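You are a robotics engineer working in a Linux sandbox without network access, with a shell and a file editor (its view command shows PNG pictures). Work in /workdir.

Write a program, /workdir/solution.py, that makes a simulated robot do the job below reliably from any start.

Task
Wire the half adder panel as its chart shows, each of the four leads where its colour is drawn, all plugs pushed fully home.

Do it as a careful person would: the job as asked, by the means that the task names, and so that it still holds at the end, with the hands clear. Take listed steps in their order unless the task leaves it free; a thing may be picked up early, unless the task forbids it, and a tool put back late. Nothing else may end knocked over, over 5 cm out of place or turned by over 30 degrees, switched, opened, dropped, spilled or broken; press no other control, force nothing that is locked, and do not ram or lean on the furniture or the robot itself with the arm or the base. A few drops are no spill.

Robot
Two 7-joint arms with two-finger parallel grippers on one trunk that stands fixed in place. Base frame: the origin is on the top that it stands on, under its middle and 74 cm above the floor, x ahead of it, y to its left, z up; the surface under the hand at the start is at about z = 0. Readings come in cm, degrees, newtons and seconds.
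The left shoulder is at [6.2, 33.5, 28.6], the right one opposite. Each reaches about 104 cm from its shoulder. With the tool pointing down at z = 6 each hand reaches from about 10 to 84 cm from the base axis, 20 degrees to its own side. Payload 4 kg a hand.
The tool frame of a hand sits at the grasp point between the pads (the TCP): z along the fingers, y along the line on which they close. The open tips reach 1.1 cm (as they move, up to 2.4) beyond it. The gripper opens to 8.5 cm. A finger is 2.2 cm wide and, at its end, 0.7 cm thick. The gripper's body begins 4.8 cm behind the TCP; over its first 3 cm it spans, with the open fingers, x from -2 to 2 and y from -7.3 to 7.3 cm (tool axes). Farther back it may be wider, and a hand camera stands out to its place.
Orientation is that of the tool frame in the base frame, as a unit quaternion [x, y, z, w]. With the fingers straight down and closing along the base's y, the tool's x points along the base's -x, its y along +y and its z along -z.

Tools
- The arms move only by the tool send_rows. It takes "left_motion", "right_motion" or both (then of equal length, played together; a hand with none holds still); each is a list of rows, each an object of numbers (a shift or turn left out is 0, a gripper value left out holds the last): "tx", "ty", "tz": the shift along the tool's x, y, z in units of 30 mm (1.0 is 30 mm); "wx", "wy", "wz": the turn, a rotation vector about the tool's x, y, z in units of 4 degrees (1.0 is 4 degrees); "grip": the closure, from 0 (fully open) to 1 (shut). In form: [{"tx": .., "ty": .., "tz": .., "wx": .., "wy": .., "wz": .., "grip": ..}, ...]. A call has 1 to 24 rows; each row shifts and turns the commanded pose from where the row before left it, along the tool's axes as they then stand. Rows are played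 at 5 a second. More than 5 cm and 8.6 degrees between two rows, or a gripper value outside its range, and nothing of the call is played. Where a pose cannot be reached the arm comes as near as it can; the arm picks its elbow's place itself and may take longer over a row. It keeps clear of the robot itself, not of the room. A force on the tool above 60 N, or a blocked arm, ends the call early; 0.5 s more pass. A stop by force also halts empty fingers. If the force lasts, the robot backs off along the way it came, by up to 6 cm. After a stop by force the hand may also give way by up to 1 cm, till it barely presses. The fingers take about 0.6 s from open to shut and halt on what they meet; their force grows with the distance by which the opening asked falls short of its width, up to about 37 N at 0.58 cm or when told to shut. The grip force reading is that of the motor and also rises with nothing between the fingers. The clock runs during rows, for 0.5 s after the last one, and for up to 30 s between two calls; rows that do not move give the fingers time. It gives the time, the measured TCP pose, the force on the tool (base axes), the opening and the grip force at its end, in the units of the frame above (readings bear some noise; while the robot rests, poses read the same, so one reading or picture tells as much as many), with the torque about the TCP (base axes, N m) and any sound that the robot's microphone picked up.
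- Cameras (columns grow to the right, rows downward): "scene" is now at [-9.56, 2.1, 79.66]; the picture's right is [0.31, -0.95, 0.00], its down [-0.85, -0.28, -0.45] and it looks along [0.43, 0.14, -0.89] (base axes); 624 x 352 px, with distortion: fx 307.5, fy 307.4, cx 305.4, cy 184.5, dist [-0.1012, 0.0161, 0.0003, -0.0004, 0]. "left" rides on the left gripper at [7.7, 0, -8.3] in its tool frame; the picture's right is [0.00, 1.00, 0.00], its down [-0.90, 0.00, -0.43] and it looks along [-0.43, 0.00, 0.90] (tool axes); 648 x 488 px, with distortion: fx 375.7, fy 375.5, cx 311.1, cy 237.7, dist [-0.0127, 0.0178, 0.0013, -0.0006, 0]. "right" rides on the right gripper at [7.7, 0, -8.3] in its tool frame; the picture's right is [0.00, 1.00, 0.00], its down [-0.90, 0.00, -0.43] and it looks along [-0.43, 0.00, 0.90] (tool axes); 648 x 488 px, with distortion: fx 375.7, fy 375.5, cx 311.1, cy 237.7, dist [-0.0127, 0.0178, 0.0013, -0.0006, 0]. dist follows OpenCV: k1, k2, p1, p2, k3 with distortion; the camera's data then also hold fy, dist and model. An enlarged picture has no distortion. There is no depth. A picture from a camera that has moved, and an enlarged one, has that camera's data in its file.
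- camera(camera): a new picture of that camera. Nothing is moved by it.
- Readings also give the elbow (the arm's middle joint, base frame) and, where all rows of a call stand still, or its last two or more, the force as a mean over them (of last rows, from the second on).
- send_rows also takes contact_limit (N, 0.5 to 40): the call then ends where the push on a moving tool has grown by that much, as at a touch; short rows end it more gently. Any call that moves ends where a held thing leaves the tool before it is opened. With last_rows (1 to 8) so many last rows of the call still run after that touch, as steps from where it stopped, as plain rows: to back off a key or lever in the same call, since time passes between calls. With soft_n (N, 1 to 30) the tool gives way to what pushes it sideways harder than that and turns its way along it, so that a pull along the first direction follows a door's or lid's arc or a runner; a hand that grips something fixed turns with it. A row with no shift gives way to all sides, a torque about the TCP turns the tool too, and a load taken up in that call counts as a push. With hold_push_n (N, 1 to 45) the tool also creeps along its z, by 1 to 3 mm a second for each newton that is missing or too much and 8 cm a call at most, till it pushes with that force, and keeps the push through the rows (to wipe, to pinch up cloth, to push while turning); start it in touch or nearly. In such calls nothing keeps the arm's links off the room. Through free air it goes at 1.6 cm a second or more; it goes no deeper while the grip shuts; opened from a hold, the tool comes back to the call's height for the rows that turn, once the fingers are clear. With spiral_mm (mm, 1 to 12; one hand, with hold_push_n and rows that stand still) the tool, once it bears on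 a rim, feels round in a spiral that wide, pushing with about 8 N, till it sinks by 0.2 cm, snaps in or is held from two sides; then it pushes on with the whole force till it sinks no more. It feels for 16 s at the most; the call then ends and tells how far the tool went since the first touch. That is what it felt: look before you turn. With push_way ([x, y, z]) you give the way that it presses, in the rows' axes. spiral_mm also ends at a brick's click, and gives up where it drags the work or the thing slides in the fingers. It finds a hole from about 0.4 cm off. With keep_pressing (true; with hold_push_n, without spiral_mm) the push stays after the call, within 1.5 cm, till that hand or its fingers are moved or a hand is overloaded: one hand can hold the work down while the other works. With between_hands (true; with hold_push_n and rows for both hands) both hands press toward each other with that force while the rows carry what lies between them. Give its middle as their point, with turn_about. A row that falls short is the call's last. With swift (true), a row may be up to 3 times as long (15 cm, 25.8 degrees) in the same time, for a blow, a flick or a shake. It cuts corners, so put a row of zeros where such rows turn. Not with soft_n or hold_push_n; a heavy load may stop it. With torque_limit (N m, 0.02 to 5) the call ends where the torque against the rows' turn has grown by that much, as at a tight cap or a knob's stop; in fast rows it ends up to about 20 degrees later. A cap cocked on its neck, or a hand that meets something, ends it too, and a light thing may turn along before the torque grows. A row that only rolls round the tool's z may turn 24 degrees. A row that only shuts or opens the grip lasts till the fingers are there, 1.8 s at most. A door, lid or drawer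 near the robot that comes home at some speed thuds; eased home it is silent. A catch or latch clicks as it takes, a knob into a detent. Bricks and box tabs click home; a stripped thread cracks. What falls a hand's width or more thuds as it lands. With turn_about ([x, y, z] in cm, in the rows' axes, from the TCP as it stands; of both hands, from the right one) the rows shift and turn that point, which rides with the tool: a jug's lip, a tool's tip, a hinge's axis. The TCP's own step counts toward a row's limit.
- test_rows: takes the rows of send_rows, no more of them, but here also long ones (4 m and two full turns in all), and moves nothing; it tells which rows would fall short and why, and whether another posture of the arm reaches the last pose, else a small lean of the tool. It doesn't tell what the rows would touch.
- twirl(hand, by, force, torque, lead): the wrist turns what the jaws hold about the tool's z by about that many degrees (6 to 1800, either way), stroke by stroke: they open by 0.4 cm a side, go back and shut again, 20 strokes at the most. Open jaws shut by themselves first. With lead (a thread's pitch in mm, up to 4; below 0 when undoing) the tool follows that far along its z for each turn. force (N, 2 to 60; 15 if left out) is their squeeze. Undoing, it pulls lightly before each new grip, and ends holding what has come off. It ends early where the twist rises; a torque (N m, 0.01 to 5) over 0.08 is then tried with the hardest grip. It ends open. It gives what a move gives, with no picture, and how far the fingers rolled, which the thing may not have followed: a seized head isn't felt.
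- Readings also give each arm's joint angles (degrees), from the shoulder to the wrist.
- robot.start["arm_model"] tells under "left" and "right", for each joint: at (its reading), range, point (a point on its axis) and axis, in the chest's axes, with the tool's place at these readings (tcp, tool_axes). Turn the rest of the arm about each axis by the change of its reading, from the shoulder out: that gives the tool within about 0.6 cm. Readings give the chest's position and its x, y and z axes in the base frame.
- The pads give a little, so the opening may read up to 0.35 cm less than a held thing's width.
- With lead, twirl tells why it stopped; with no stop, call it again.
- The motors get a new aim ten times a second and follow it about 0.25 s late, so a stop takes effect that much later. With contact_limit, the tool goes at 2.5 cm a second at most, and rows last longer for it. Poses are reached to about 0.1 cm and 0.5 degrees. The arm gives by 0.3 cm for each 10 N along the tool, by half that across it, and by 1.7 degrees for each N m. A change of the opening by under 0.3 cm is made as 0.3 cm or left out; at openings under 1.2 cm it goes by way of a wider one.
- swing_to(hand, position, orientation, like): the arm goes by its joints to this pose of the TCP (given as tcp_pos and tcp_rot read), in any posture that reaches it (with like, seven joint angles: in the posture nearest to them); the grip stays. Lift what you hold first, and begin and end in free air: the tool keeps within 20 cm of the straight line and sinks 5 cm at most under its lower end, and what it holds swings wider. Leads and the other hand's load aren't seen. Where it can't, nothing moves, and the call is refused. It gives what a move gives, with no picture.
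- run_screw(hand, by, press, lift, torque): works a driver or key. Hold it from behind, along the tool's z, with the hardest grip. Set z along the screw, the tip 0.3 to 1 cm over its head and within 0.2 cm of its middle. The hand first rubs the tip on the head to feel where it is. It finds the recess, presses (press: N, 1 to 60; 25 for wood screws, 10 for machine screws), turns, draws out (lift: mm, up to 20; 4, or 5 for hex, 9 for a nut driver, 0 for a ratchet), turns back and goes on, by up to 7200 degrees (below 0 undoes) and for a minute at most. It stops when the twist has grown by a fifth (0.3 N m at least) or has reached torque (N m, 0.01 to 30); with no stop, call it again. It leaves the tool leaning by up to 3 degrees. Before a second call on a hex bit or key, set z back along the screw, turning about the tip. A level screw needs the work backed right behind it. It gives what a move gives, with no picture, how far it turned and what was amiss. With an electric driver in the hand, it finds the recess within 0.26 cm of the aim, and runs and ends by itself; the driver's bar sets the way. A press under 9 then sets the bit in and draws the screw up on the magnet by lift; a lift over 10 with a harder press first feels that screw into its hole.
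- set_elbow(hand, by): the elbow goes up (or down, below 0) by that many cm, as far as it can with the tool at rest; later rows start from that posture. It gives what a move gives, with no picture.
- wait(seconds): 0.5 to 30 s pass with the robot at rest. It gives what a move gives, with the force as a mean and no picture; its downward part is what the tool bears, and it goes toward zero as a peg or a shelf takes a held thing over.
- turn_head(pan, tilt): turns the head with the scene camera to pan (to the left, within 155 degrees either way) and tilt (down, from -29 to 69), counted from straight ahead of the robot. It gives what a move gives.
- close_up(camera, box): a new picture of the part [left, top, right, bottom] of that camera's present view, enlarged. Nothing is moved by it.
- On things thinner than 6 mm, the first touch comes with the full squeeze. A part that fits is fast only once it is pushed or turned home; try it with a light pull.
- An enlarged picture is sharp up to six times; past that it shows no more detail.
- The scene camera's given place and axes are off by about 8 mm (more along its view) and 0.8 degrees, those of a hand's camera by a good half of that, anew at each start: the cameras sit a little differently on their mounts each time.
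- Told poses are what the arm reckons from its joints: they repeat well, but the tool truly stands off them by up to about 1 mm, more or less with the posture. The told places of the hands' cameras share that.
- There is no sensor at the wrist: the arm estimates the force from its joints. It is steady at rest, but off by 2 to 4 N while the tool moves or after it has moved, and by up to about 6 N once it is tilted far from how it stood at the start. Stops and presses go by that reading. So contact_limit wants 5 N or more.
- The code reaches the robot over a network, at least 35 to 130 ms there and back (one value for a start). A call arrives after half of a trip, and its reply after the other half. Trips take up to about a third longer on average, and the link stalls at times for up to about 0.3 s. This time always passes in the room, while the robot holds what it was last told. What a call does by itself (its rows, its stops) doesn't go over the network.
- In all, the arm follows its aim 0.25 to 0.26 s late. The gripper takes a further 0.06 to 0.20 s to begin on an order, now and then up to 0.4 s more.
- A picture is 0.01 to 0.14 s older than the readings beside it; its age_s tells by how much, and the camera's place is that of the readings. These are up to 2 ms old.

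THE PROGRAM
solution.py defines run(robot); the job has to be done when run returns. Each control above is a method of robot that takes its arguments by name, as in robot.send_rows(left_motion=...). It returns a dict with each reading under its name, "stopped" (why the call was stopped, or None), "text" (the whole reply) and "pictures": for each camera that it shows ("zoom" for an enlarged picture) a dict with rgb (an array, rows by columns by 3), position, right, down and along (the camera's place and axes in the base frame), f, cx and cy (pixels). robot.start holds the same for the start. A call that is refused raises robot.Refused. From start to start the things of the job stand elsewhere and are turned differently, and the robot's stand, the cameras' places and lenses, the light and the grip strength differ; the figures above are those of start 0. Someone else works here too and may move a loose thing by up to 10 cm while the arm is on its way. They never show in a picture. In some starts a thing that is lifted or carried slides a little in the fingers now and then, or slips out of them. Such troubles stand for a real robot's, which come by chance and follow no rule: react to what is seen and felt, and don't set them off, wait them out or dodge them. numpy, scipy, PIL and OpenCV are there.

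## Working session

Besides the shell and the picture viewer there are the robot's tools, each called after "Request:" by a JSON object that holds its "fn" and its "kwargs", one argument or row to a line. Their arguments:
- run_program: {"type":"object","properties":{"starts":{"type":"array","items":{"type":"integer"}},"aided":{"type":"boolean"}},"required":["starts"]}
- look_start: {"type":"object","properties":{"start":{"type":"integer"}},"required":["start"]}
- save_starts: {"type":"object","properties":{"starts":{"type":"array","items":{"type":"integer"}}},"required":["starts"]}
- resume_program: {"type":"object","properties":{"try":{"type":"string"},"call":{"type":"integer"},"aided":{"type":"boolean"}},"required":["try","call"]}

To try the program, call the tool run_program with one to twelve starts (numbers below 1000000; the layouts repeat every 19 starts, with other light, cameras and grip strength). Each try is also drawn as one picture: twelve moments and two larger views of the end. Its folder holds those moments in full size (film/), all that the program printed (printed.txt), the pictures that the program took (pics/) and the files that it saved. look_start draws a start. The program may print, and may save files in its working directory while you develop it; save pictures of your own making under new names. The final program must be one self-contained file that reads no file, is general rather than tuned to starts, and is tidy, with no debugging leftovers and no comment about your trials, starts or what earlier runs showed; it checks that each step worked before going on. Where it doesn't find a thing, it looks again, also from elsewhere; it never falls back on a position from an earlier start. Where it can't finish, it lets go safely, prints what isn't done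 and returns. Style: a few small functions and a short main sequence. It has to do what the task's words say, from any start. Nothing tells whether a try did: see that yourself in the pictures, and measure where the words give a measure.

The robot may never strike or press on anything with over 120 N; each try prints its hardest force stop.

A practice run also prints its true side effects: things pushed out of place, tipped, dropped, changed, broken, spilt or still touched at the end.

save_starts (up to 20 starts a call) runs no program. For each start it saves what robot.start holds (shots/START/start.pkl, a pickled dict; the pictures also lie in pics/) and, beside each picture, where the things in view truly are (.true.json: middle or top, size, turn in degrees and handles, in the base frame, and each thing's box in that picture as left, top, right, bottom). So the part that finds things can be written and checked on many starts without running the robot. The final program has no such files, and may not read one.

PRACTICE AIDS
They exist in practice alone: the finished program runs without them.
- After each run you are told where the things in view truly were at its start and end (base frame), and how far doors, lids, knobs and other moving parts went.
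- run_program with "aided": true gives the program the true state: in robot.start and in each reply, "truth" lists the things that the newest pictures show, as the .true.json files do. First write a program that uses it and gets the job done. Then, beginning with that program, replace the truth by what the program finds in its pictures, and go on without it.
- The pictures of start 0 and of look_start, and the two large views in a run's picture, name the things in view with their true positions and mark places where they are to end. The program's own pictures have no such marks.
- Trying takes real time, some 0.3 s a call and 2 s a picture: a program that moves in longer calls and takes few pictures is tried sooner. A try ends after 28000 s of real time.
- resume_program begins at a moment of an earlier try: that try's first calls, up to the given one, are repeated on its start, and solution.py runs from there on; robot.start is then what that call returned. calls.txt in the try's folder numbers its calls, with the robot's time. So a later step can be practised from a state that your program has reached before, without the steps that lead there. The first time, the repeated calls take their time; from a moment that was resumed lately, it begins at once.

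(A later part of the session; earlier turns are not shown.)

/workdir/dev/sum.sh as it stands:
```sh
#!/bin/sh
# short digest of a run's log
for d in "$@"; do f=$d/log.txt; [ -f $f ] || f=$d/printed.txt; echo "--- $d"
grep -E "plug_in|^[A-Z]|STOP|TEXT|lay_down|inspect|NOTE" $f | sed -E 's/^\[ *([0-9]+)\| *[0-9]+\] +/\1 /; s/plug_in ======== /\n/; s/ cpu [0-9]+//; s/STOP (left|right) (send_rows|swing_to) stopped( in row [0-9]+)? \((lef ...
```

Request:
{"fn": "run_program", "kwargs": {
  "starts": [32,21,26,17,23,37,38,39,41,43,46,47],
  "aided": true
}}

```text
start 32: the program ran to its end; ended at 1332 s after 770 calls; force stops 0; side effects: none; picture: runs/034_start32/film.png
truly, at the start (base frame, cm): red patch lead middle [45.1, -5.3, 0.3]; red banana plug middle [34.0, -4.6, 0.6], turned -74.0 degrees; red banana plug middle [35.1, -8.4, 0.6], turned -74.0 degrees; yellow patch lead middle [27.2, 24.6, 0.3]; yellow banana plug middle [18.6, 29.4, 0.6], turned -125.0 degrees; yellow banana plug middle [16.3, 26.1, 0.6], turned -125.0 degrees; blue patch lead middle [38.0, 34.6, 0.3]; blue banana plug middle [27.2, 35.1, 0.6], turned -83.0 degrees; blue banana plug middle [27.7, 31.1, 0.6], turned -83.0 degrees; green patch lead middle [40.9, -21.2, 0.3]; green banana plug middle [32.3, -15.6, 0.6], turned -125.0 degrees; green banana plug middle [30.1, -18.9, 0.6], turned -125.0 degrees; half adder chart middle [55.8, 19.0, 13.3], turned -85.0 degrees; iron core middle [43.5, -29.0, 3.5], turned -85.0 degrees; thumb nut middle [35.5, -33.0, 0.8], turned 90.0 degrees; blue coil middle [27.0, -30.4, 2.3], turned -95.0 degrees
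truly, at the end (base frame, cm): red patch lead middle [39.4, 11.4, 6.3]; red banana plug middle [37.9, 8.8, 4.5], turned -15.0 degrees; red banana plug middle [37.9, 17.2, 4.5], turned 75.0 degrees; yellow patch lead middle [30.6, 16.1, 7.1]; yellow banana plug middle [34.7, 17.2, 4.5], turned -29.0 degrees; yellow banana plug middle [30.3, 8.8, 4.5], turned -180.0 degrees; blue patch lead middle [31.8, 16.1, 5.4]; blue banana plug middle [30.3, 17.2, 4.5], turned -43.0 degrees; blue banana plug middle [34.7, 8.8, 4.5], turned -44.0 degrees; green patch lead middle [32.3, 12.2, 9.8]; green banana plug middle [27.1, 8.8, 4.5], turned -14.0 degrees; green banana plug middle [27.1, 17.2, 4.5], turned 45.0 degrees
All eight plugs are home.

start 21: the program ran to its end; ended at 1946 s after 1168 calls; force stops 0; side effects: none; picture: runs/034_start21/film.png
truly, at the start (base frame, cm): red patch lead middle [44.4, 9.0, 0.3]; red banana plug middle [34.5, 10.3, 0.6], turned -93.0 degrees; red banana plug middle [34.3, 6.3, 0.6], turned -93.0 degrees; yellow patch lead middle [26.8, 34.8, 3.0]; yellow banana plug middle [18.2, 39.9, 0.6], turned -113.0 degrees; yellow banana plug middle [16.6, 36.2, 0.6], turned -113.0 degrees; blue patch lead middle [34.9, 44.0, 0.3]; blue banana plug middle [27.1, 51.5, 0.6], turned -123.0 degrees; blue banana plug middle [24.9, 48.2, 0.6], turned -123.0 degrees; green patch lead middle [31.2, 2.7, 0.3]; green banana plug middle [20.2, 2.8, 0.6], turned -75.0 degrees; green banana plug middle [21.2, -1.1, 0.6], turned -75.0 degrees; iron core middle [43.5, -14.0, 3.5], turned -85.0 degrees; blue coil middle [27.0, -15.4, 2.3], turned -95.0 degrees; thumb nut middle [35.5, -18.0, 0.8], turned 90.0 degrees;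 half adder chart middle [60.2, 26.2, 13.3], turned -92.0 degrees
truly, at the end (base frame, cm): red patch lead middle [40.2, 29.8, 5.3]; red banana plug middle [37.9, 32.3, 4.5], turned -136.0 degrees; red banana plug middle [37.9, 23.8, 4.5], turned -72.0 degrees; yellow patch lead middle [33.9, 27.6, 6.9]; yellow banana plug middle [34.7, 32.2, 4.5], turned -15.0 degrees; yellow banana plug middle [30.3, 23.8, 4.5], turned -60.0 degrees; blue patch lead middle [28.9, 27.7, 6.6]; blue banana plug middle [30.3, 32.2, 4.5], turned -135.0 degrees; blue banana plug middle [34.7, 23.8, 4.5], turned -14.0 degrees; green patch lead middle [24.2, 31.1, 5.3]; green banana plug middle [27.1, 23.8, 4.5], turned -59.0 degrees; green banana plug middle [27.1, 32.2, 4.5], turned 30.0 degrees
solution.py:1528: RuntimeWarning: All-NaN slice encountered
  log(' rises', 'v%03d' % DEV['n'], '\n', R[:, 0].reshape(-1, 8), '\n  lev', np.nanmedian([levelled(x) for x in R[:, 0].reshape(-1, 8)], 0).round(3), '\n  true', R[-8:, 1]); log('NOTE undone', r, 'true', np.round(R[-8:, 1], 1))
A upper: the fingers did not close on a plug in the socket
A lower: the fingers did not close on a plug in the socket
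All eight plugs are home.

start 26: the program ran to its end; ended at 1236 s after 734 calls; force stops 0; side effects: none; picture: runs/034_start26/film.png
truly, at the start (base frame, cm): red patch lead middle [44.0, -8.0, 0.3]; red banana plug middle [33.5, -4.9, 0.6], turned -96.0 degrees; red banana plug middle [33.1, -8.9, 0.6], turned -96.0 degrees; yellow patch lead middle [23.3, 25.7, 0.3]; yellow banana plug middle [13.0, 22.3, 0.6], turned -61.0 degrees; yellow banana plug middle [14.9, 18.8, 0.6], turned -61.0 degrees; blue patch lead middle [33.1, 31.4, 0.3]; blue banana plug middle [25.7, 39.4, 0.6], turned -127.0 degrees; blue banana plug middle [23.3, 36.2, 0.6], turned -127.0 degrees; green patch lead middle [24.7, -9.7, 0.3]; green banana plug middle [14.6, -5.6, 0.6], turned -102.0 degrees; green banana plug middle [13.8, -9.5, 0.6], turned -102.0 degrees; half adder chart middle [62.4, 9.6, 13.3], turned -89.0 degrees; iron core middle [43.5, -29.0, 3.5], turned -85.0 degrees; blue coil middle [27.0, -30.4, 2.3], turned -95.0 degrees
truly, at the end (base frame, cm): red patch lead middle [37.5, 17.9, 7.5]; red banana plug middle [37.9, 8.8, 4.5], turned -150.0 degrees; red banana plug middle [37.9, 17.2, 4.5], turned -45.0 degrees; yellow patch lead middle [31.3, 17.7, 7.0]; yellow banana plug middle [30.3, 8.8, 4.5], turned -151.0 degrees; yellow banana plug middle [34.7, 17.2, 4.5], turned -90.0 degrees; blue patch lead middle [33.6, 18.1, 7.2]; blue banana plug middle [30.3, 17.2, 4.5], turned -43.0 degrees; blue banana plug middle [34.7, 8.8, 4.5], turned -104.0 degrees; green patch lead middle [32.3, 14.2, 9.1]; green banana plug middle [27.1, 8.8, 4.5], turned -105.0 degrees; green banana plug middle [27.1, 17.2, 4.5], turned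 -45.0 degrees
All eight plugs are home.

start 17: the program crashed; ended at 4016 s after 2402 calls; force stops 0; side effects: none; picture: runs/034_start17/film.png
truly, at the start (base frame, cm): red patch lead middle [25.7, 8.2, 4.6]; red banana plug middle [16.4, 8.3, 0.6], turned -80.0 degrees; red banana plug middle [17.1, 4.4, 0.6], turned -80.0 degrees; yellow patch lead middle [30.5, 30.5, 0.3]; yellow banana plug middle [19.8, 28.8, 0.6], turned -70.0 degrees; yellow banana plug middle [21.1, 25.0, 0.6], turned -70.0 degrees; blue patch lead middle [25.8, 36.0, 0.3]; blue banana plug middle [15.0, 36.8, 0.6], turned -84.0 degrees; blue banana plug middle [15.4, 32.8, 0.6], turned -84.0 degrees; green patch lead middle [43.6, -9.0, 0.3]; green banana plug middle [33.3, -12.7, 0.6], turned -60.0 degrees; green banana plug middle [35.3, -16.2, 0.6], turned -60.0 degrees; half adder chart middle [62.5, 12.2, 13.3], turned -92.0 degrees; iron core middle [43.5, -29.0, 3.5], turned -85.0 degrees; thumb nut middle [35.5, -33.0, 0.8], turned 90.0 degrees; blue coil middle [27.0, -30.4, 2.3], turned -95.0 degrees
truly, at the end (base frame, cm): red patch lead middle [35.3, 9.1, 7.6]; red banana plug middle [25.5, 7.7, 4.0], turned -120.0 degrees; red banana plug middle [36.4, 18.3, 4.0], turned -147.0 degrees; yellow patch lead middle [28.4, 13.9, 6.0]; yellow banana plug middle [30.3, 8.8, 4.5], turned -151.0 degrees; yellow banana plug middle [34.7, 17.2, 4.5], turned -14.0 degrees; blue patch lead middle [34.3, 17.0, 6.1]; blue banana plug middle [30.3, 17.2, 4.5], turned -58.0 degrees; blue banana plug middle [34.7, 8.8, 4.5], turned -58.0 degrees; green patch lead middle [31.7, 12.3, 8.3]; green banana plug middle [27.1, 8.8, 4.5], turned -15.0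 degrees; green banana plug middle [27.1, 17.2, 4.5], turned 12.0 degrees; half adder chart middle [62.5, 12.2, 13.3], turned -92.0 degrees
A upper: the fingers did not close on the plug alone
A upper: the fingers did not close on the plug alone
A upper: the red plug is not where it was seen
solution.py:1528: RuntimeWarning: All-NaN slice encountered
  log(' rises', 'v%03d' % DEV['n'], '\n', R[:, 0].reshape(-1, 8), '\n  lev', np.nanmedian([levelled(x) for x in R[:, 0].reshape(-1, 8)], 0).round(3), '\n  true', R[-8:, 1]); log('NOTE undone', r, 'true', np.round(R[-8:, 1], 1))
XOR upper: the fingers did not close on a plug in the socket
XOR upper: the fingers did not close on a plug in the socket
XOR upper: the red plug is not where it was seen
XOR upper: the fingers did not get round the plug
A upper: no red plug was found that can be plugged in
A upper: no red plug was found that can be plugged in
A upper: no red plug was found that can be plugged in
A upper: no red plug was found that can be plugged in
XOR upper: no red plug was found that can be plugged in
XOR upper: no red plug was found that can be plugged in
XOR upper: no red plug was found that can be plugged in
time cap

start 23: the program ran to its end; ended at 1284 s after 723 calls; force stops 0; side effects: none; picture: runs/034_start23/film.png
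truly, at the start (base frame, cm): red patch lead middle [27.4, -2.3, 0.3]; red banana plug middle [16.7, 0.3, 0.6], turned -90.0 degrees; red banana plug middle [16.7, -3.7, 0.6], turned -90.0 degrees; yellow patch lead middle [24.5, 24.0, 0.3]; yellow banana plug middle [13.9, 24.8, 0.6], turned -89.0 degrees; yellow banana plug middle [13.9, 20.8, 0.6], turned -89.0 degrees; blue patch lead middle [31.9, 30.5, 0.3]; blue banana plug middle [21.1, 31.9, 0.6], turned -87.0 degrees; blue banana plug middle [21.3, 27.9, 0.6], turned -87.0 degrees; green patch lead middle [42.2, -12.6, 0.3]; green banana plug middle [31.6, -15.5, 0.6], turned -60.0 degrees; green banana plug middle [33.6, -18.9, 0.6], turned -60.0 degrees; half adder chart middle [55.8, 12.8, 13.3], turned -89.0 degrees; iron core middle [43.5, -29.0, 3.5], turned -85.0 degrees; blue coil middle [27.0, -30.4, 2.3], turned -95.0 degrees; thumb nut middle [35.5, -33.0, 0.8], turned 90.0 degrees
truly, at the end (base frame, cm): red patch lead middle [36.9, 9.8, 6.1]; red banana plug middle [37.9, 17.2, 4.5], turned 83.0 degrees; red banana plug middle [37.9, 8.8, 4.5], turned -120.0 degrees; yellow patch lead middle [30.0, 17.0, 10.1]; yellow banana plug middle [34.7, 17.2, 4.5], turned -90.0 degrees; yellow banana plug middle [30.3, 8.8, 4.5], turned 30.0 degrees; blue patch lead middle [27.3, 13.2, 6.4]; blue banana plug middle [30.3, 17.2, 4.5], turned -180.0 degrees; blue banana plug middle [34.7, 8.8, 4.5], turned -15.0 degrees; green patch lead middle [32.5, 14.0, 8.9]; green banana plug middle [27.1, 8.8, 4.5], turned -14.0 degrees; green banana plug middle [27.1, 17.2, 4.5], turned 45.0 degrees
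AND lower: the green plug is not where it was seen
All eight plugs are home.

start 37: the program ran to its end; ended at 1471 s after 849 calls; force stops 0; side effects: none; picture: runs/034_start37/film.png
truly, at the start (base frame, cm): red patch lead middle [19.2, 17.8, 0.3]; red banana plug middle [11.4, 25.6, 0.6], turned -119.0 degrees; red banana plug middle [9.5, 22.1, 0.6], turned -119.0 degrees; yellow patch lead middle [39.9, 47.4, 2.3]; yellow banana plug middle [29.8, 50.2, 0.6], turned -84.0 degrees; yellow banana plug middle [30.2, 46.3, 0.6], turned -84.0 degrees; blue patch lead middle [28.2, 50.6, 0.3]; green patch lead middle [30.8, 0.1, 0.3]; green banana plug middle [20.7, 4.2, 0.6], turned -102.0 degrees; green banana plug middle [19.9, 0.3, 0.6], turned -102.0 degrees; iron core middle [38.5, -9.0, 3.5], turned -85.0 degrees; half adder chart middle [53.1, 36.8, 13.3], turned -82.0 degrees; thumb nut middle [30.5, -13.0, 0.8], turned 90.0 degrees; blue coil middle [22.0, -10.4, 2.3], turned -95.0 degrees; clamp bar middle [42.5, -27.0, 0.6], turned -88.0 degrees; transformer leaflet middle [57.9, -27.0, 13.3], turned -90.0 degrees
truly, at the end (base frame, cm): red patch lead middle [35.1, 36.2, 7.1]; red banana plug middle [32.9, 37.2, 4.5], turned 179.0 degrees; red banana plug middle [32.9, 28.8, 4.5], turned 20.0 degrees; yellow patch lead middle [27.4, 36.7, 11.3]; yellow banana plug middle [29.7, 37.2, 4.5], turned 88.0 degrees; yellow banana plug middle [25.3, 28.8, 4.5], turned 43.0 degrees; blue patch lead middle [26.9, 33.8, 8.0]; blue banana plug middle [29.7, 28.8, 4.5], turned 1.0 degrees; blue banana plug middle [25.3, 37.2, 4.5], turned 179.0 degrees; green patch lead middle [18.0, 35.6, 5.4]; green banana plug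 middle [22.1, 28.8, 4.5], turned 1.0 degrees; green banana plug middle [22.1, 37.2, 4.5], turned 30.0 degrees
All eight plugs are home.

start 38: the program ran to its end; ended at 1263 s after 746 calls; force stops 0; side effects: none; picture: runs/034_start38/film.png
truly, at the start (base frame, cm): red patch lead middle [45.6, -5.8, 0.3]; red banana plug middle [36.5, -3.2, 0.6], turned -100.0 degrees; red banana plug middle [35.7, -7.2, 0.6], turned -100.0 degrees; yellow patch lead middle [25.9, 24.9, 0.3]; yellow banana plug middle [15.3, 22.6, 0.6], turned -67.0 degrees; yellow banana plug middle [16.8, 18.8, 0.6], turned -67.0 degrees; blue patch lead middle [35.7, 28.8, 0.4]; blue banana plug middle [25.9, 34.2, 0.6], turned -107.0 degrees; blue banana plug middle [24.9, 29.1, 0.6], turned -107.0 degrees; green patch lead middle [26.2, -6.9, 0.3]; green banana plug middle [16.8, -1.4, 0.6], turned -110.0 degrees; green banana plug middle [15.4, -5.2, 0.6], turned -110.0 degrees; half adder chart middle [61.7, 10.2, 13.3], turned -95.0 degrees; iron core middle [43.5, -29.0, 3.5], turned -85.0 degrees; blue coil middle [27.0, -30.4, 2.3], turned -95.0 degrees; thumb nut middle [35.5, -33.0, 0.8], turned 90.0 degrees
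truly, at the end (base frame, cm): red patch lead middle [39.4, 16.7, 5.7]; red banana plug middle [37.9, 17.2, 4.5], turned 44.0 degrees; red banana plug middle [37.9, 8.8, 4.5], turned 30.0 degrees; yellow patch lead middle [32.3, 17.5, 6.2]; yellow banana plug middle [30.3, 8.8, 4.5], turned -104.0 degrees; yellow banana plug middle [34.7, 17.2, 4.5], turned -90.0 degrees; blue patch lead middle [38.3, 15.7, 8.6]; blue banana plug middle [30.4, 17.2, 4.5], turned -90.0 degrees; blue banana plug middle [34.7, 8.8, 4.5], turned -150.0 degrees; green patch lead middle [32.0, 14.3, 8.9]; green banana plug middle [27.1, 17.2, 4.5], turned 179.0 degrees; green banana plug middle [27.1, 8.8, 4.5], turned -105.0 degrees
All eight plugs are home.

start 39: the program ran to its end; ended at 1473 s after 887 calls; force stops 0; side effects: none; picture: runs/034_start39/film.png
truly, at the start (base frame, cm): red patch lead middle [28.5, -3.7, 0.3]; red banana plug middle [17.6, -3.6, 0.6], turned -80.0 degrees; red banana plug middle [18.3, -7.5, 0.6], turned -80.0 degrees; yellow patch lead middle [27.1, 22.8, 0.3]; yellow banana plug middle [17.1, 21.9, 0.6], turned -84.0 degrees; yellow banana plug middle [17.5, 18.0, 0.6], turned -84.0 degrees; blue patch lead middle [24.7, 27.3, 0.3]; blue banana plug middle [15.7, 30.2, 0.6], turned -120.0 degrees; blue banana plug middle [13.7, 26.8, 0.6], turned -120.0 degrees; green patch lead middle [40.6, -18.8, 0.3]; green banana plug middle [29.9, -16.7, 0.6], turned -90.0 degrees; green banana plug middle [29.8, -20.7, 0.6], turned -90.0 degrees; half adder chart middle [56.5, 15.4, 13.3], turned -95.0 degrees; iron core middle [43.5, -29.0, 3.5], turned -85.0 degrees; thumb nut middle [35.5, -33.0, 0.8], turned 90.0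 degrees; blue coil middle [27.0, -30.4, 2.3], turned -95.0 degrees
truly, at the end (base frame, cm): red patch lead middle [40.0, 16.7, 7.2]; red banana plug middle [37.9, 17.2, 4.5], turned 179.0 degrees; red banana plug middle [37.9, 8.8, 4.5], turned -119.0 degrees; yellow patch lead middle [30.2, 16.9, 6.9]; yellow banana plug middle [34.7, 17.2, 4.5], turned -88.0 degrees; yellow banana plug middle [30.3, 8.8, 4.5], turned -14.0 degrees; blue patch lead middle [36.7, 14.1, 11.9]; blue banana plug middle [34.7, 8.8, 4.5], turned -105.0 degrees; blue banana plug middle [30.3, 17.2, 4.6], turned 45.0 degrees; green patch lead middle [31.2, 9.3, 7.7]; green banana plug middle [27.1, 8.8, 4.5], turned -105.0 degrees; green banana plug middle [27.1, 17.2, 4.5], turned -89.0 degrees
A upper: the plug does not go home
All eight plugs are home.

start 41: the program ran to its end; ended at 1096 s after 677 calls; force stops 0; side effects: none; picture: runs/034_start41/film.png
truly, at the start (base frame, cm): red patch lead middle [26.5, 2.2, 2.8]; red banana plug middle [16.2, 2.7, 0.6], turned -79.0 degrees; red banana plug middle [17.0, -1.2, 0.6], turned -79.0 degrees; yellow patch lead middle [26.5, 23.8, 0.4]; yellow banana plug middle [16.3, 25.1, 0.6], turned -98.0 degrees; yellow banana plug middle [15.8, 21.2, 0.6], turned -98.0 degrees; blue patch lead middle [25.4, 27.8, 0.3]; blue banana plug middle [16.5, 34.0, 0.6], turned -114.0 degrees; blue banana plug middle [14.8, 30.4, 0.6], turned -114.0 degrees; green patch lead middle [35.2, -5.4, 0.3]; green banana plug middle [24.6, -7.9, 0.6], turned -66.0 degrees; green banana plug middle [26.2, -11.6, 0.6], turned -66.0 degrees; half adder chart middle [58.5, 16.1, 13.3], turned -80.0 degrees; iron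 core middle [43.5, -29.0, 3.5], turned -85.0 degrees; blue coil middle [27.0, -30.4, 2.3], turned -95.0 degrees; thumb nut middle [35.5, -33.0, 0.8], turned 90.0 degrees
truly, at the end (base frame, cm): red patch lead middle [36.8, 16.4, 10.8]; red banana plug middle [37.9, 8.8, 4.5], turned -150.0 degrees; red banana plug middle [37.9, 17.2, 4.5], turned -45.0 degrees; yellow patch lead middle [31.1, 17.6, 7.2]; yellow banana plug middle [34.7, 17.2, 4.5], turned -89.0 degrees; yellow banana plug middle [30.3, 8.8, 4.5], turned -60.0 degrees; blue patch lead middle [36.1, 17.6, 8.6]; blue banana plug middle [30.3, 17.2, 4.5], turned -89.0 degrees; blue banana plug middle [34.7, 8.8, 4.5], turned -104.0 degrees; green patch lead middle [27.5, 16.8, 7.8]; green banana plug middle [27.1, 8.8, 4.5], turned -104.0 degrees; green banana plug middle [27.1, 17.2, 4.5], turned -44.0 degrees
All eight plugs are home.

start 43: the program ran to its end; ended at 1253 s after 704 calls; force stops 0; side effects: none; picture: runs/034_start43/film.png
truly, at the start (base frame, cm): red patch lead middle [42.8, -5.3, 0.3]; red banana plug middle [32.3, -2.5, 0.6], turned -95.0 degrees; red banana plug middle [32.0, -6.5, 0.6], turned -95.0 degrees; yellow patch lead middle [29.9, 25.9, 0.3]; yellow banana plug middle [19.3, 28.2, 0.6], turned -92.0 degrees; yellow banana plug middle [19.2, 24.2, 0.6], turned -92.0 degrees; blue patch lead middle [30.3, 34.1, 0.3]; blue banana plug middle [20.2, 38.1, 0.6], turned -101.0 degrees; blue banana plug middle [19.4, 34.2, 0.6], turned -101.0 degrees; green patch lead middle [24.5, -8.1, 0.3]; green banana plug middle [14.2, -4.4, 0.6], turned -97.0 degrees; green banana plug middle [13.7, -8.3, 0.6], turned -97.0 degrees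; iron core middle [43.5, -29.0, 3.5], turned -85.0 degrees; half adder chart middle [62.5, 18.0, 13.3], turned -90.0 degrees; blue coil middle [27.0, -30.4, 2.3], turned -95.0 degrees; thumb nut middle [35.5, -33.0, 0.8], turned 90.0 degrees
truly, at the end (base frame, cm): red patch lead middle [41.2, 13.8, 4.8]; red banana plug middle [37.9, 17.2, 4.5], turned -90.0 degrees; red banana plug middle [37.9, 8.8, 4.5], turned -118.0 degrees; yellow patch lead middle [32.2, 16.9, 6.2]; yellow banana plug middle [34.7, 17.2, 4.5], turned -89.0 degrees; yellow banana plug middle [30.3, 8.8, 4.5], turned 75.0 degrees; blue patch lead middle [37.8, 15.6, 11.2]; blue banana plug middle [30.4, 17.2, 4.5], turned -75.0 degrees; blue banana plug middle [34.7, 8.8, 4.5], turned -105.0 degrees; green patch lead middle [32.5, 12.7, 10.6]; green banana plug middle [27.1, 8.8, 4.5], turned -104.0 degrees; green banana plug middle [27.1, 17.2, 4.5], turned -44.0 degrees
All eight plugs are home.

start 46: the program ran to its end; ended at 1504 s after 886 calls; force stops 0; side effects: none; picture: runs/034_start46/film.png
truly, at the start (base frame, cm): red patch lead middle [18.6, -8.5, 0.3]; red banana plug middle [9.0, -3.4, 0.6], turned -108.0 degrees; red banana plug middle [7.7, -7.2, 0.6], turned -108.0 degrees; yellow patch lead middle [37.3, 24.5, 0.3]; yellow banana plug middle [28.6, 30.2, 0.6], turned -121.0 degrees; yellow banana plug middle [26.5, 26.7, 0.6], turned -121.0 degrees; blue patch lead middle [35.7, 34.4, 0.3]; blue banana plug middle [26.3, 39.9, 0.6], turned -110.0 degrees; blue banana plug middle [24.9, 36.1, 0.6], turned -110.0 degrees; green patch lead middle [30.5, -20.0, 0.3]; green banana plug middle [22.1, -13.8, 0.6], turned -123.0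 degrees; green banana plug middle [19.9, -17.1, 0.6], turned -123.0 degrees; half adder chart middle [52.5, 0.4, 13.3], turned -89.0 degrees; iron core middle [33.5, -29.0, 3.5], turned -85.0 degrees
truly, at the end (base frame, cm): red patch lead middle [24.0, 15.6, 6.1]; red banana plug middle [27.9, 17.2, 4.5], turned 44.0 degrees; red banana plug middle [27.9, 8.8, 4.5], turned 45.0 degrees; yellow patch lead middle [20.0, 16.8, 6.5]; yellow banana plug middle [20.3, 8.8, 4.5], turned 165.0 degrees; yellow banana plug middle [24.7, 17.2, 4.5], turned 0.0 degrees; blue patch lead middle [25.9, 17.3, 8.6]; blue banana plug middle [20.3, 17.2, 4.5], turned 135.0 degrees; blue banana plug middle [24.7, 8.8, 4.5], turned -29.0 degrees; green patch lead middle [22.2, 12.7, 9.9]; green banana plug middle [17.1, 8.8, 4.5], turned -105.0 degrees; green banana plug middle [17.1, 17.2, 4.5], turned -88.0 degrees
All eight plugs are home.

start 47: the program ran to its end; ended at 1405 s after 818 calls; force stops 0; side effects: none; picture: runs/034_start47/film.png
truly, at the start (base frame, cm): red patch lead middle [29.6, -6.0, 0.3]; red banana plug middle [19.1, -3.2, 0.6], turned -94.0 degrees; red banana plug middle [18.8, -7.2, 0.6], turned -94.0 degrees; yellow patch lead middle [23.1, 21.4, 0.3]; yellow banana plug middle [15.2, 19.1, 0.6], turned -97.0 degrees; yellow banana plug middle [14.7, 15.2, 0.6], turned -97.0 degrees; blue patch lead middle [27.8, 28.6, 0.3]; blue banana plug middle [19.4, 34.3, 0.6], turned -126.0 degrees; blue banana plug middle [17.0, 31.1, 0.6], turned -126.0 degrees; green patch lead middle [50.1, -12.9, 0.3]; green banana plug middle [39.2, -12.3, 0.6], turned -83.0 degrees; green banana plug middle [39.7, -16.3, 0.6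], turned -83.0 degrees; half adder chart middle [60.7, 14.4, 13.3], turned -84.0 degrees; iron core middle [43.5, -29.0, 3.5], turned -85.0 degrees; thumb nut middle [35.5, -33.0, 0.8], turned 90.0 degrees; blue coil middle [27.0, -30.4, 2.3], turned -95.0 degrees
truly, at the end (base frame, cm): red patch lead middle [34.2, 11.8, 6.5]; red banana plug middle [37.9, 17.2, 4.5], turned 0.0 degrees; red banana plug middle [37.9, 8.8, 4.5], turned -138.0 degrees; yellow patch lead middle [30.8, 17.5, 6.6]; yellow banana plug middle [34.7, 17.2, 4.5], turned -88.0 degrees; yellow banana plug middle [30.3, 8.8, 4.5], turned -59.0 degrees; blue patch lead middle [34.4, 16.4, 7.4]; blue banana plug middle [34.7, 8.8, 4.5], turned -103.0 degrees; blue banana plug middle [30.3, 17.2, 4.5], turned 47.0 degrees; green patch lead middle [33.4, 12.3, 8.4]; green banana plug middle [27.1, 17.2, 4.5], turned -135.0 degrees; green banana plug middle [27.1, 8.8, 4.5], turned -105.0 degrees
All eight plugs are home.
```

```bash
cd /workdir; dev/sum.sh runs/034_start*
```

```text
--- runs/034_start17

red 4|175 snap|188 rise 0.03 (0.0)|
red 0|A upper: the fingers did not close on the plug alone|
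red 0|A upper: the fingers did not close on the plug alone|
red 0|A upper: the red plug is not where it was seen|
red 0|455 snap|470 rise 0.01 (0.0)|476 STOP touch|480 STOP touch|
yellow 1|489 TEXT heard: pop, pop pop, pop|518 TEXT heard: thud, thud thud, thud|617 snap|629 rise 0.01 (0.0)|
blue 5|657 ref|700 hoist|712 STOP the arm was blocked (upper arm on something outside)|717 STOP the arm was blocked (upper arm on something outside)|721 STOP the arm was blocked (upper arm on something outside)|742 sweep|773 snap|785 rise -0.00 (0.0)|
blue 2|870 sweep|894 STOP touch|914 snap|924 rise -0.01 (0.0)|
yellow 6|1007 sweep|1032 snap|1043 rise 0.09 (0.0)|1063 rise 0.03 (0.0)|
green 7|1155 snap|1166 rise 0.00 (0.0)|
green 3|1234 ref|1234 ref|1237 ref|1253 sweep|1284 snap|1294 rise 0.02 (0.0)|1300 inspect|1309 undone [4, 0, 3] true [nan  0.  0.  0. nan  0.  0.  0.]|
red 4|1309 take_seated 4|XOR upper: the fingers did not close on a plug in the socket|
red 4|1360 take_seated 0|XOR upper: the fingers did not close on a plug in the socket|
red 4|XOR upper: the red plug is not where it was seen|
red 4|1678 STOP touch|XOR upper: the fingers did not get round the plug|
red 0|1967 reach|A upper: no red plug was found that can be plugged in|
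red 0|2121 reach|A upper: no red plug was found that can be plugged in|
red 0|2355 reach|A upper: no red plug was found that can be plugged in|
red 0|2619 reach|A upper: no red plug was found that can be plugged in|
green 3|2773 take_seated 3|2803 rise -0.03 (0.0)|2810 inspect|2822 undone [4, 0] true [nan  0.  0.  0. nan  0.  0.  0.]|
red 4|XOR upper: no red plug was found that can be plugged in|
red 4|XOR upper: no red plug was found that can be plugged in|
red 4|XOR upper: no red plug was found that can be plugged in|
red 4|
--- runs/034_start21

red 4|178 snap|193 rise 0.02 (0.0)|
red 0|288 snap|305 rise 0.01 (0.0)|
yellow 1|445 rise 0.40 (0.4)|453 snap|472 rise 0.05 (0.0)|
blue 5|589 pop|595 sweep|638 rise 0.26 (0.2)|651 snap|658 rise 0.22 (0.2)|661 draw_out|663 pop|677 sweep|691 STOP touch|709 snap|720 rise -0.00 (0.0)|
blue 2|790 ref|790 ref|840 rise 0.42 (0.5)|866 rise 0.46 (0.5)|869 draw_out|874 ref|874 ref|874 ref|921 STOP touch|952 snap|964 rise 0.18 (0.2)|989 rise 0.05 (0.0)|
yellow 6|1053 ref|1072 sweep|1105 snap|1121 rise 0.03 (0.0)|
green 7|1226 STOP touch|1245 snap|1260 rise 0.01 (0.0)|
green 3|1335 ref|1335 ref|1337 ref|1341 ref|1341 ref|1341 ref|1346 ref|1346 ref|1380 snap|1391 rise 0.01 (0.0)|1398 inspect|1407 undone [0] true [nan 0.  0.  0.  0.1 0.  0.  0. ]|
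red 0|1407 take_seated 0|A upper: the fingers did not close on a plug in the socket|
red 0|1560 lay_down |1576 pop|1593 thud|1648 ref|1648 ref|1648 ref|1652 ref|1652 ref|1652 ref|1654 ref|1672 sweep|1704 snap|1717 rise 0.01 (0.0)|1724 inspect|1743 undone [4, 1] true [0.  nan 0.  0.  0.1 0.  0.  0. ]|
red 4|1743 take_seated 4|1775 rise 0.00 (0.0)|
yellow 1|1782 take_seated 1|A lower: the fingers did not close on a plug in the socket|
yellow 1|1877 sweep|1891 STOP touch|1908 snap|1920 rise 0.04 (0.0)|1927 inspect|1936 undone [] true [0. 0. 0. 0. 0. 0. 0. 0.]|All eight plugs are home.|
--- runs/034_start23

red 4|171 snap|185 rise 0.01 (0.0)|
red 0|248 lay_down |351 snap|366 rise -0.01 (0.0)|
yellow 1|445 sweep|449 STOP touch|478 snap|492 rise -0.01 (0.0)|
blue 5|608 snap|621 rise -0.01 (0.0)|
blue 2|721 snap|732 rise -0.02 (0.0)|
yellow 6|828 sweep|860 snap|871 rise -0.01 (0.0)|
green 7|AND lower: the green plug is not where it was seen|
green 7|1083 snap|1095 rise -0.02 (0.0)|
green 3|1197 snap|1208 rise 0.00 (0.0)|1214 inspect|1223 undone [0] true [0. 0. 0. 0. 0. 0. 0. 0.]|
red 0|1223 take_seated 0|1257 rise 0.02 (0.0)|1264 inspect|1272 undone [] true [0. 0. 0. 0. 0. 0. 0. 0.]|All eight plugs are home.|
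--- runs/034_start26

red 4|173 snap|186 rise 0.02 (0.0)|
red 0|264 sweep|298 snap|312 rise -0.00 (0.0)|
yellow 1|417 sweep|421 STOP touch|450 snap|464 rise -0.00 (0.0)|
blue 5|577 sweep|609 snap|622 rise 0.03 (0.0)|
blue 2|688 ref|690 ref|690 ref|692 ref|692 ref|737 snap|748 rise 0.01 (0.0)|
yellow 6|810 lay_down |908 sweep|940 snap|953 rise 0.01 (0.0)|
green 7|1034 sweep|1066 snap|1079 rise 0.03 (0.0)|
green 3|1159 sweep|1163 STOP touch|1192 snap|1206 rise 0.01 (0.0)|1213 inspect|1226 undone [] true [0. 0. 0. 0. 0. 0. 0. 0.]|All eight plugs are home.|
--- runs/034_start32

red 4|148 lay_down |254 snap|267 rise -0.02 (0.0)|
red 0|340 sweep|370 snap|382 rise -0.01 (0.0)|
yellow 1|484 snap|495 rise -0.03 (0.0)|
blue 5|557 hoist|567 ref|597 sweep|628 snap|640 rise -0.02 (0.0)|
blue 2|724 sweep|760 snap|767 rise 0.21 (0.2)|786 rise 0.19 (0.2)|789 draw_out|791 pop|805 sweep|827 STOP touch|838 STOP touch|848 STOP touch|867 snap|879 rise 0.01 (0.0)|
yellow 6|977 snap|990 rise -0.02 (0.0)|
green 7|1052 lay_down |1170 snap|1182 rise -0.00 (0.0)|
green 3|1264 sweep|1295 snap|1305 rise -0.01 (0.0)|1312 inspect|1320 undone [] true [0. 0. 0. 0. 0. 0. 0. 0.]|All eight plugs are home.|
--- runs/034_start37
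64 reach|
red 4|178 rise 0.42 (0.4)|204 rise 0.41 (0.4)|206 draw_out|248 snap|257 rise -0.05 (0.0)|
red 0|318 lay_down |419 snap|437 rise -0.02 (0.0)|
yellow 1|457 reach|469 reach|504 lay_down |534 ref|626 sweep|654 snap|666 rise -0.02 (0.0)|
blue 5|801 snap|811 rise -0.04 (0.0)|
blue 2|888 sweep|919 snap|931 rise -0.06 (0.0)|
yellow 6|1018 snap|1030 rise -0.05 (0.0)|
green 7|1090 hoist|1156 STOP touch|1174 snap|1185 rise -0.03 (0.0)|
green 3|1256 ref|1304 rise 0.19 (0.2)|1318 snap|1331 rise 0.01 (0.0)|1337 inspect|1346 undone [5] true [0.  0.  0.  0.  0.  0.1 0.  0. ]|
blue 5|1346 take_seated 5|1386 rise -0.04 (0.0)|1393 inspect|1403 undone [5] true [0. 0. 0. 0. 0. 0. 0. 0.]|
blue 5|1403 take_seated 5|1442 rise -0.02 (0.0)|1449 inspect|1459 undone [] true [0. 0. 0. 0. 0. 0. 0. 0.]|All eight plugs are home.|
--- runs/034_start38

red 4|142 lay_down |228 hoist|275 snap|288 rise 0.00 (0.0)|
red 0|365 sweep|404 snap|412 rise 0.07 (0.0)|436 rise 0.03 (0.0)|
yellow 1|522 sweep|525 STOP touch|554 snap|567 rise -0.02 (0.0)|
blue 5|671 snap|684 rise -0.02 (0.0)|
blue 2|756 sweep|788 snap|802 rise -0.02 (0.0)|
yellow 6|862 lay_down |948 sweep|979 snap|992 rise 0.02 (0.0)|
green 7|1072 sweep|1102 snap|1115 rise -0.02 (0.0)|
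green 3|1192 sweep|1195 STOP touch|1228 snap|1235 rise -0.01 (0.0)|1242 inspect|1254 undone [] true [0. 0. 0. 0. 0. 0. 0. 0.]|All eight plugs are home.|
--- runs/034_start39

red 4|170 snap|183 rise 0.01 (0.0)|
red 0|245 lay_down |254 ref|254 ref|340 sweep|386 rise 0.27 (0.6)|410 rise 0.33 (0.5)|413 draw_out|432 sweep|478 rise 0.68 (0.7)|500 rise 0.72 (0.7)|503 draw_out|A upper: the plug does not go home|508 lay_down |512 ref|512 ref|512 ref|515 ref|515 ref|
red 0|612 sweep|648 snap|658 rise 0.05 (0.0)|
yellow 1|741 sweep|744 STOP touch|772 snap|786 rise 0.05 (0.0)|
blue 5|861 sweep|892 snap|905 rise 0.02 (0.0)|
blue 2|982 sweep|1020 snap|1027 rise 0.08 (0.1)|
yellow 6|1104 sweep|1136 snap|1147 rise 0.03 (0.0)|
green 7|1206 hoist|1241 sweep|1245 STOP touch|1274 snap|1286 rise 0.13 (0.0)|
green 3|1372 sweep|1375 STOP touch|1395 STOP touch|1404 STOP touch|1414 STOP touch|1432 snap|1445 rise 0.01 (0.0)|1452 inspect|1464 undone [] true [0.  0.  0.1 0.  0.  0.  0.  0. ]|All eight plugs are home.|
--- runs/034_start41

red 4|169 snap|182 rise -0.02 (0.0)|
red 0|275 snap|288 rise -0.02 (0.0)|
yellow 1|386 sweep|390 STOP touch|418 snap|432 rise 0.01 (0.0)|
blue 5|507 sweep|538 snap|551 rise 0.00 (0.0)|
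blue 2|626 sweep|657 snap|670 rise -0.01 (0.0)|
yellow 6|764 sweep|796 snap|808 rise 0.01 (0.0)|
green 7|903 sweep|933 snap|945 rise -0.01 (0.0)|
green 3|1021 sweep|1025 STOP touch|1054 snap|1067 rise 0.01 (0.0)|1074 inspect|1086 undone [] true [0. 0. 0. 0. 0. 0. 0. 0.]|All eight plugs are home.|
--- runs/034_start43

red 4|158 hoist|208 snap|222 rise -0.03 (0.0)|
red 0|304 sweep|328 STOP touch|339 STOP touch|350 STOP touch|369 snap|385 rise 0.04 (0.0)|
yellow 1|474 sweep|478 STOP touch|508 snap|522 rise -0.02 (0.0)|
blue 5|604 sweep|637 snap|650 rise -0.05 (0.0)|
blue 2|730 sweep|763 snap|777 rise -0.04 (0.0)|
yellow 6|840 lay_down |950 snap|964 rise -0.02 (0.0)|
green 7|1047 sweep|1080 snap|1093 rise -0.05 (0.0)|
green 3|1174 sweep|1178 STOP touch|1208 snap|1223 rise -0.03 (0.0)|1230 inspect|1242 undone [] true [0. 0. 0. 0. 0. 0. 0. 0.]|All eight plugs are home.|
--- runs/034_start46

red 4|146 hoist|146 ref|197 snap|210 rise -0.01 (0.0)|
red 0|303 STOP touch|314 STOP touch|332 snap|345 rise -0.00 (0.0)|
yellow 1|448 sweep|452 STOP touch|472 STOP touch|501 snap|515 rise 0.25 (0.0)|537 rise 0.28 (0.0)|540 draw_out|542 pop|550 ref|566 sweep|595 snap|609 rise -0.02 (0.0)|
blue 5|725 hoist|741 STOP the arm was blocked (upper arm on something outside)|748 STOP the arm was blocked (upper arm on something outside)|753 STOP the arm was blocked (upper arm on something outside)|785 snap|797 rise 0.02 (0.0)|
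blue 2|923 sweep|955 snap|968 rise 0.01 (0.0)|
yellow 6|1043 sweep|1075 snap|1088 rise -0.01 (0.0)|
green 7|1152 lay_down |1253 sweep|1256 STOP touch|1283 snap|1296 rise 0.00 (0.0)|
green 3|1374 sweep|1378 STOP touch|1407 snap|1420 rise 0.25 (0.0)|1427 inspect|1443 undone [6] true [0. 0. 0. 0. 0. 0. 0. 0.]|
yellow 6|1443 take_seated 6|1478 rise -0.00 (0.0)|1485 inspect|1494 undone [] true [0. 0. 0. 0. 0. 0. 0. 0.]|All eight plugs are home.|
--- runs/034_start47

red 4|172 snap|184 rise -0.00 (0.0)|
red 0|214 take_seated 4|233 draw_out|235 pop|238 hoist|280 snap|293 rise -0.00 (0.0)|388 snap|403 rise 0.02 (0.0)|
yellow 1|493 sweep|497 STOP touch|526 snap|540 rise -0.00 (0.0)|
blue 5|617 sweep|649 snap|662 rise -0.01 (0.0)|
blue 2|721 lay_down |812 sweep|844 snap|858 rise 0.02 (0.0)|
yellow 6|944 sweep|976 snap|990 rise 0.33 (0.3)|1011 rise 0.20 (0.2)|1035 rise 0.20 (0.2)|1038 draw_out|1039 pop|1055 sweep|1087 snap|1100 rise 0.01 (0.0)|
green 7|1165 hoist|1198 sweep|1229 snap|1242 rise 0.03 (0.0)|
green 3|1331 sweep|1334 STOP touch|1362 snap|1377 rise 0.00 (0.0)|1383 inspect|1396 undone [] true [0. 0. 0. 0. 0. 0. 0. 0.]|All eight plugs are home.|
```

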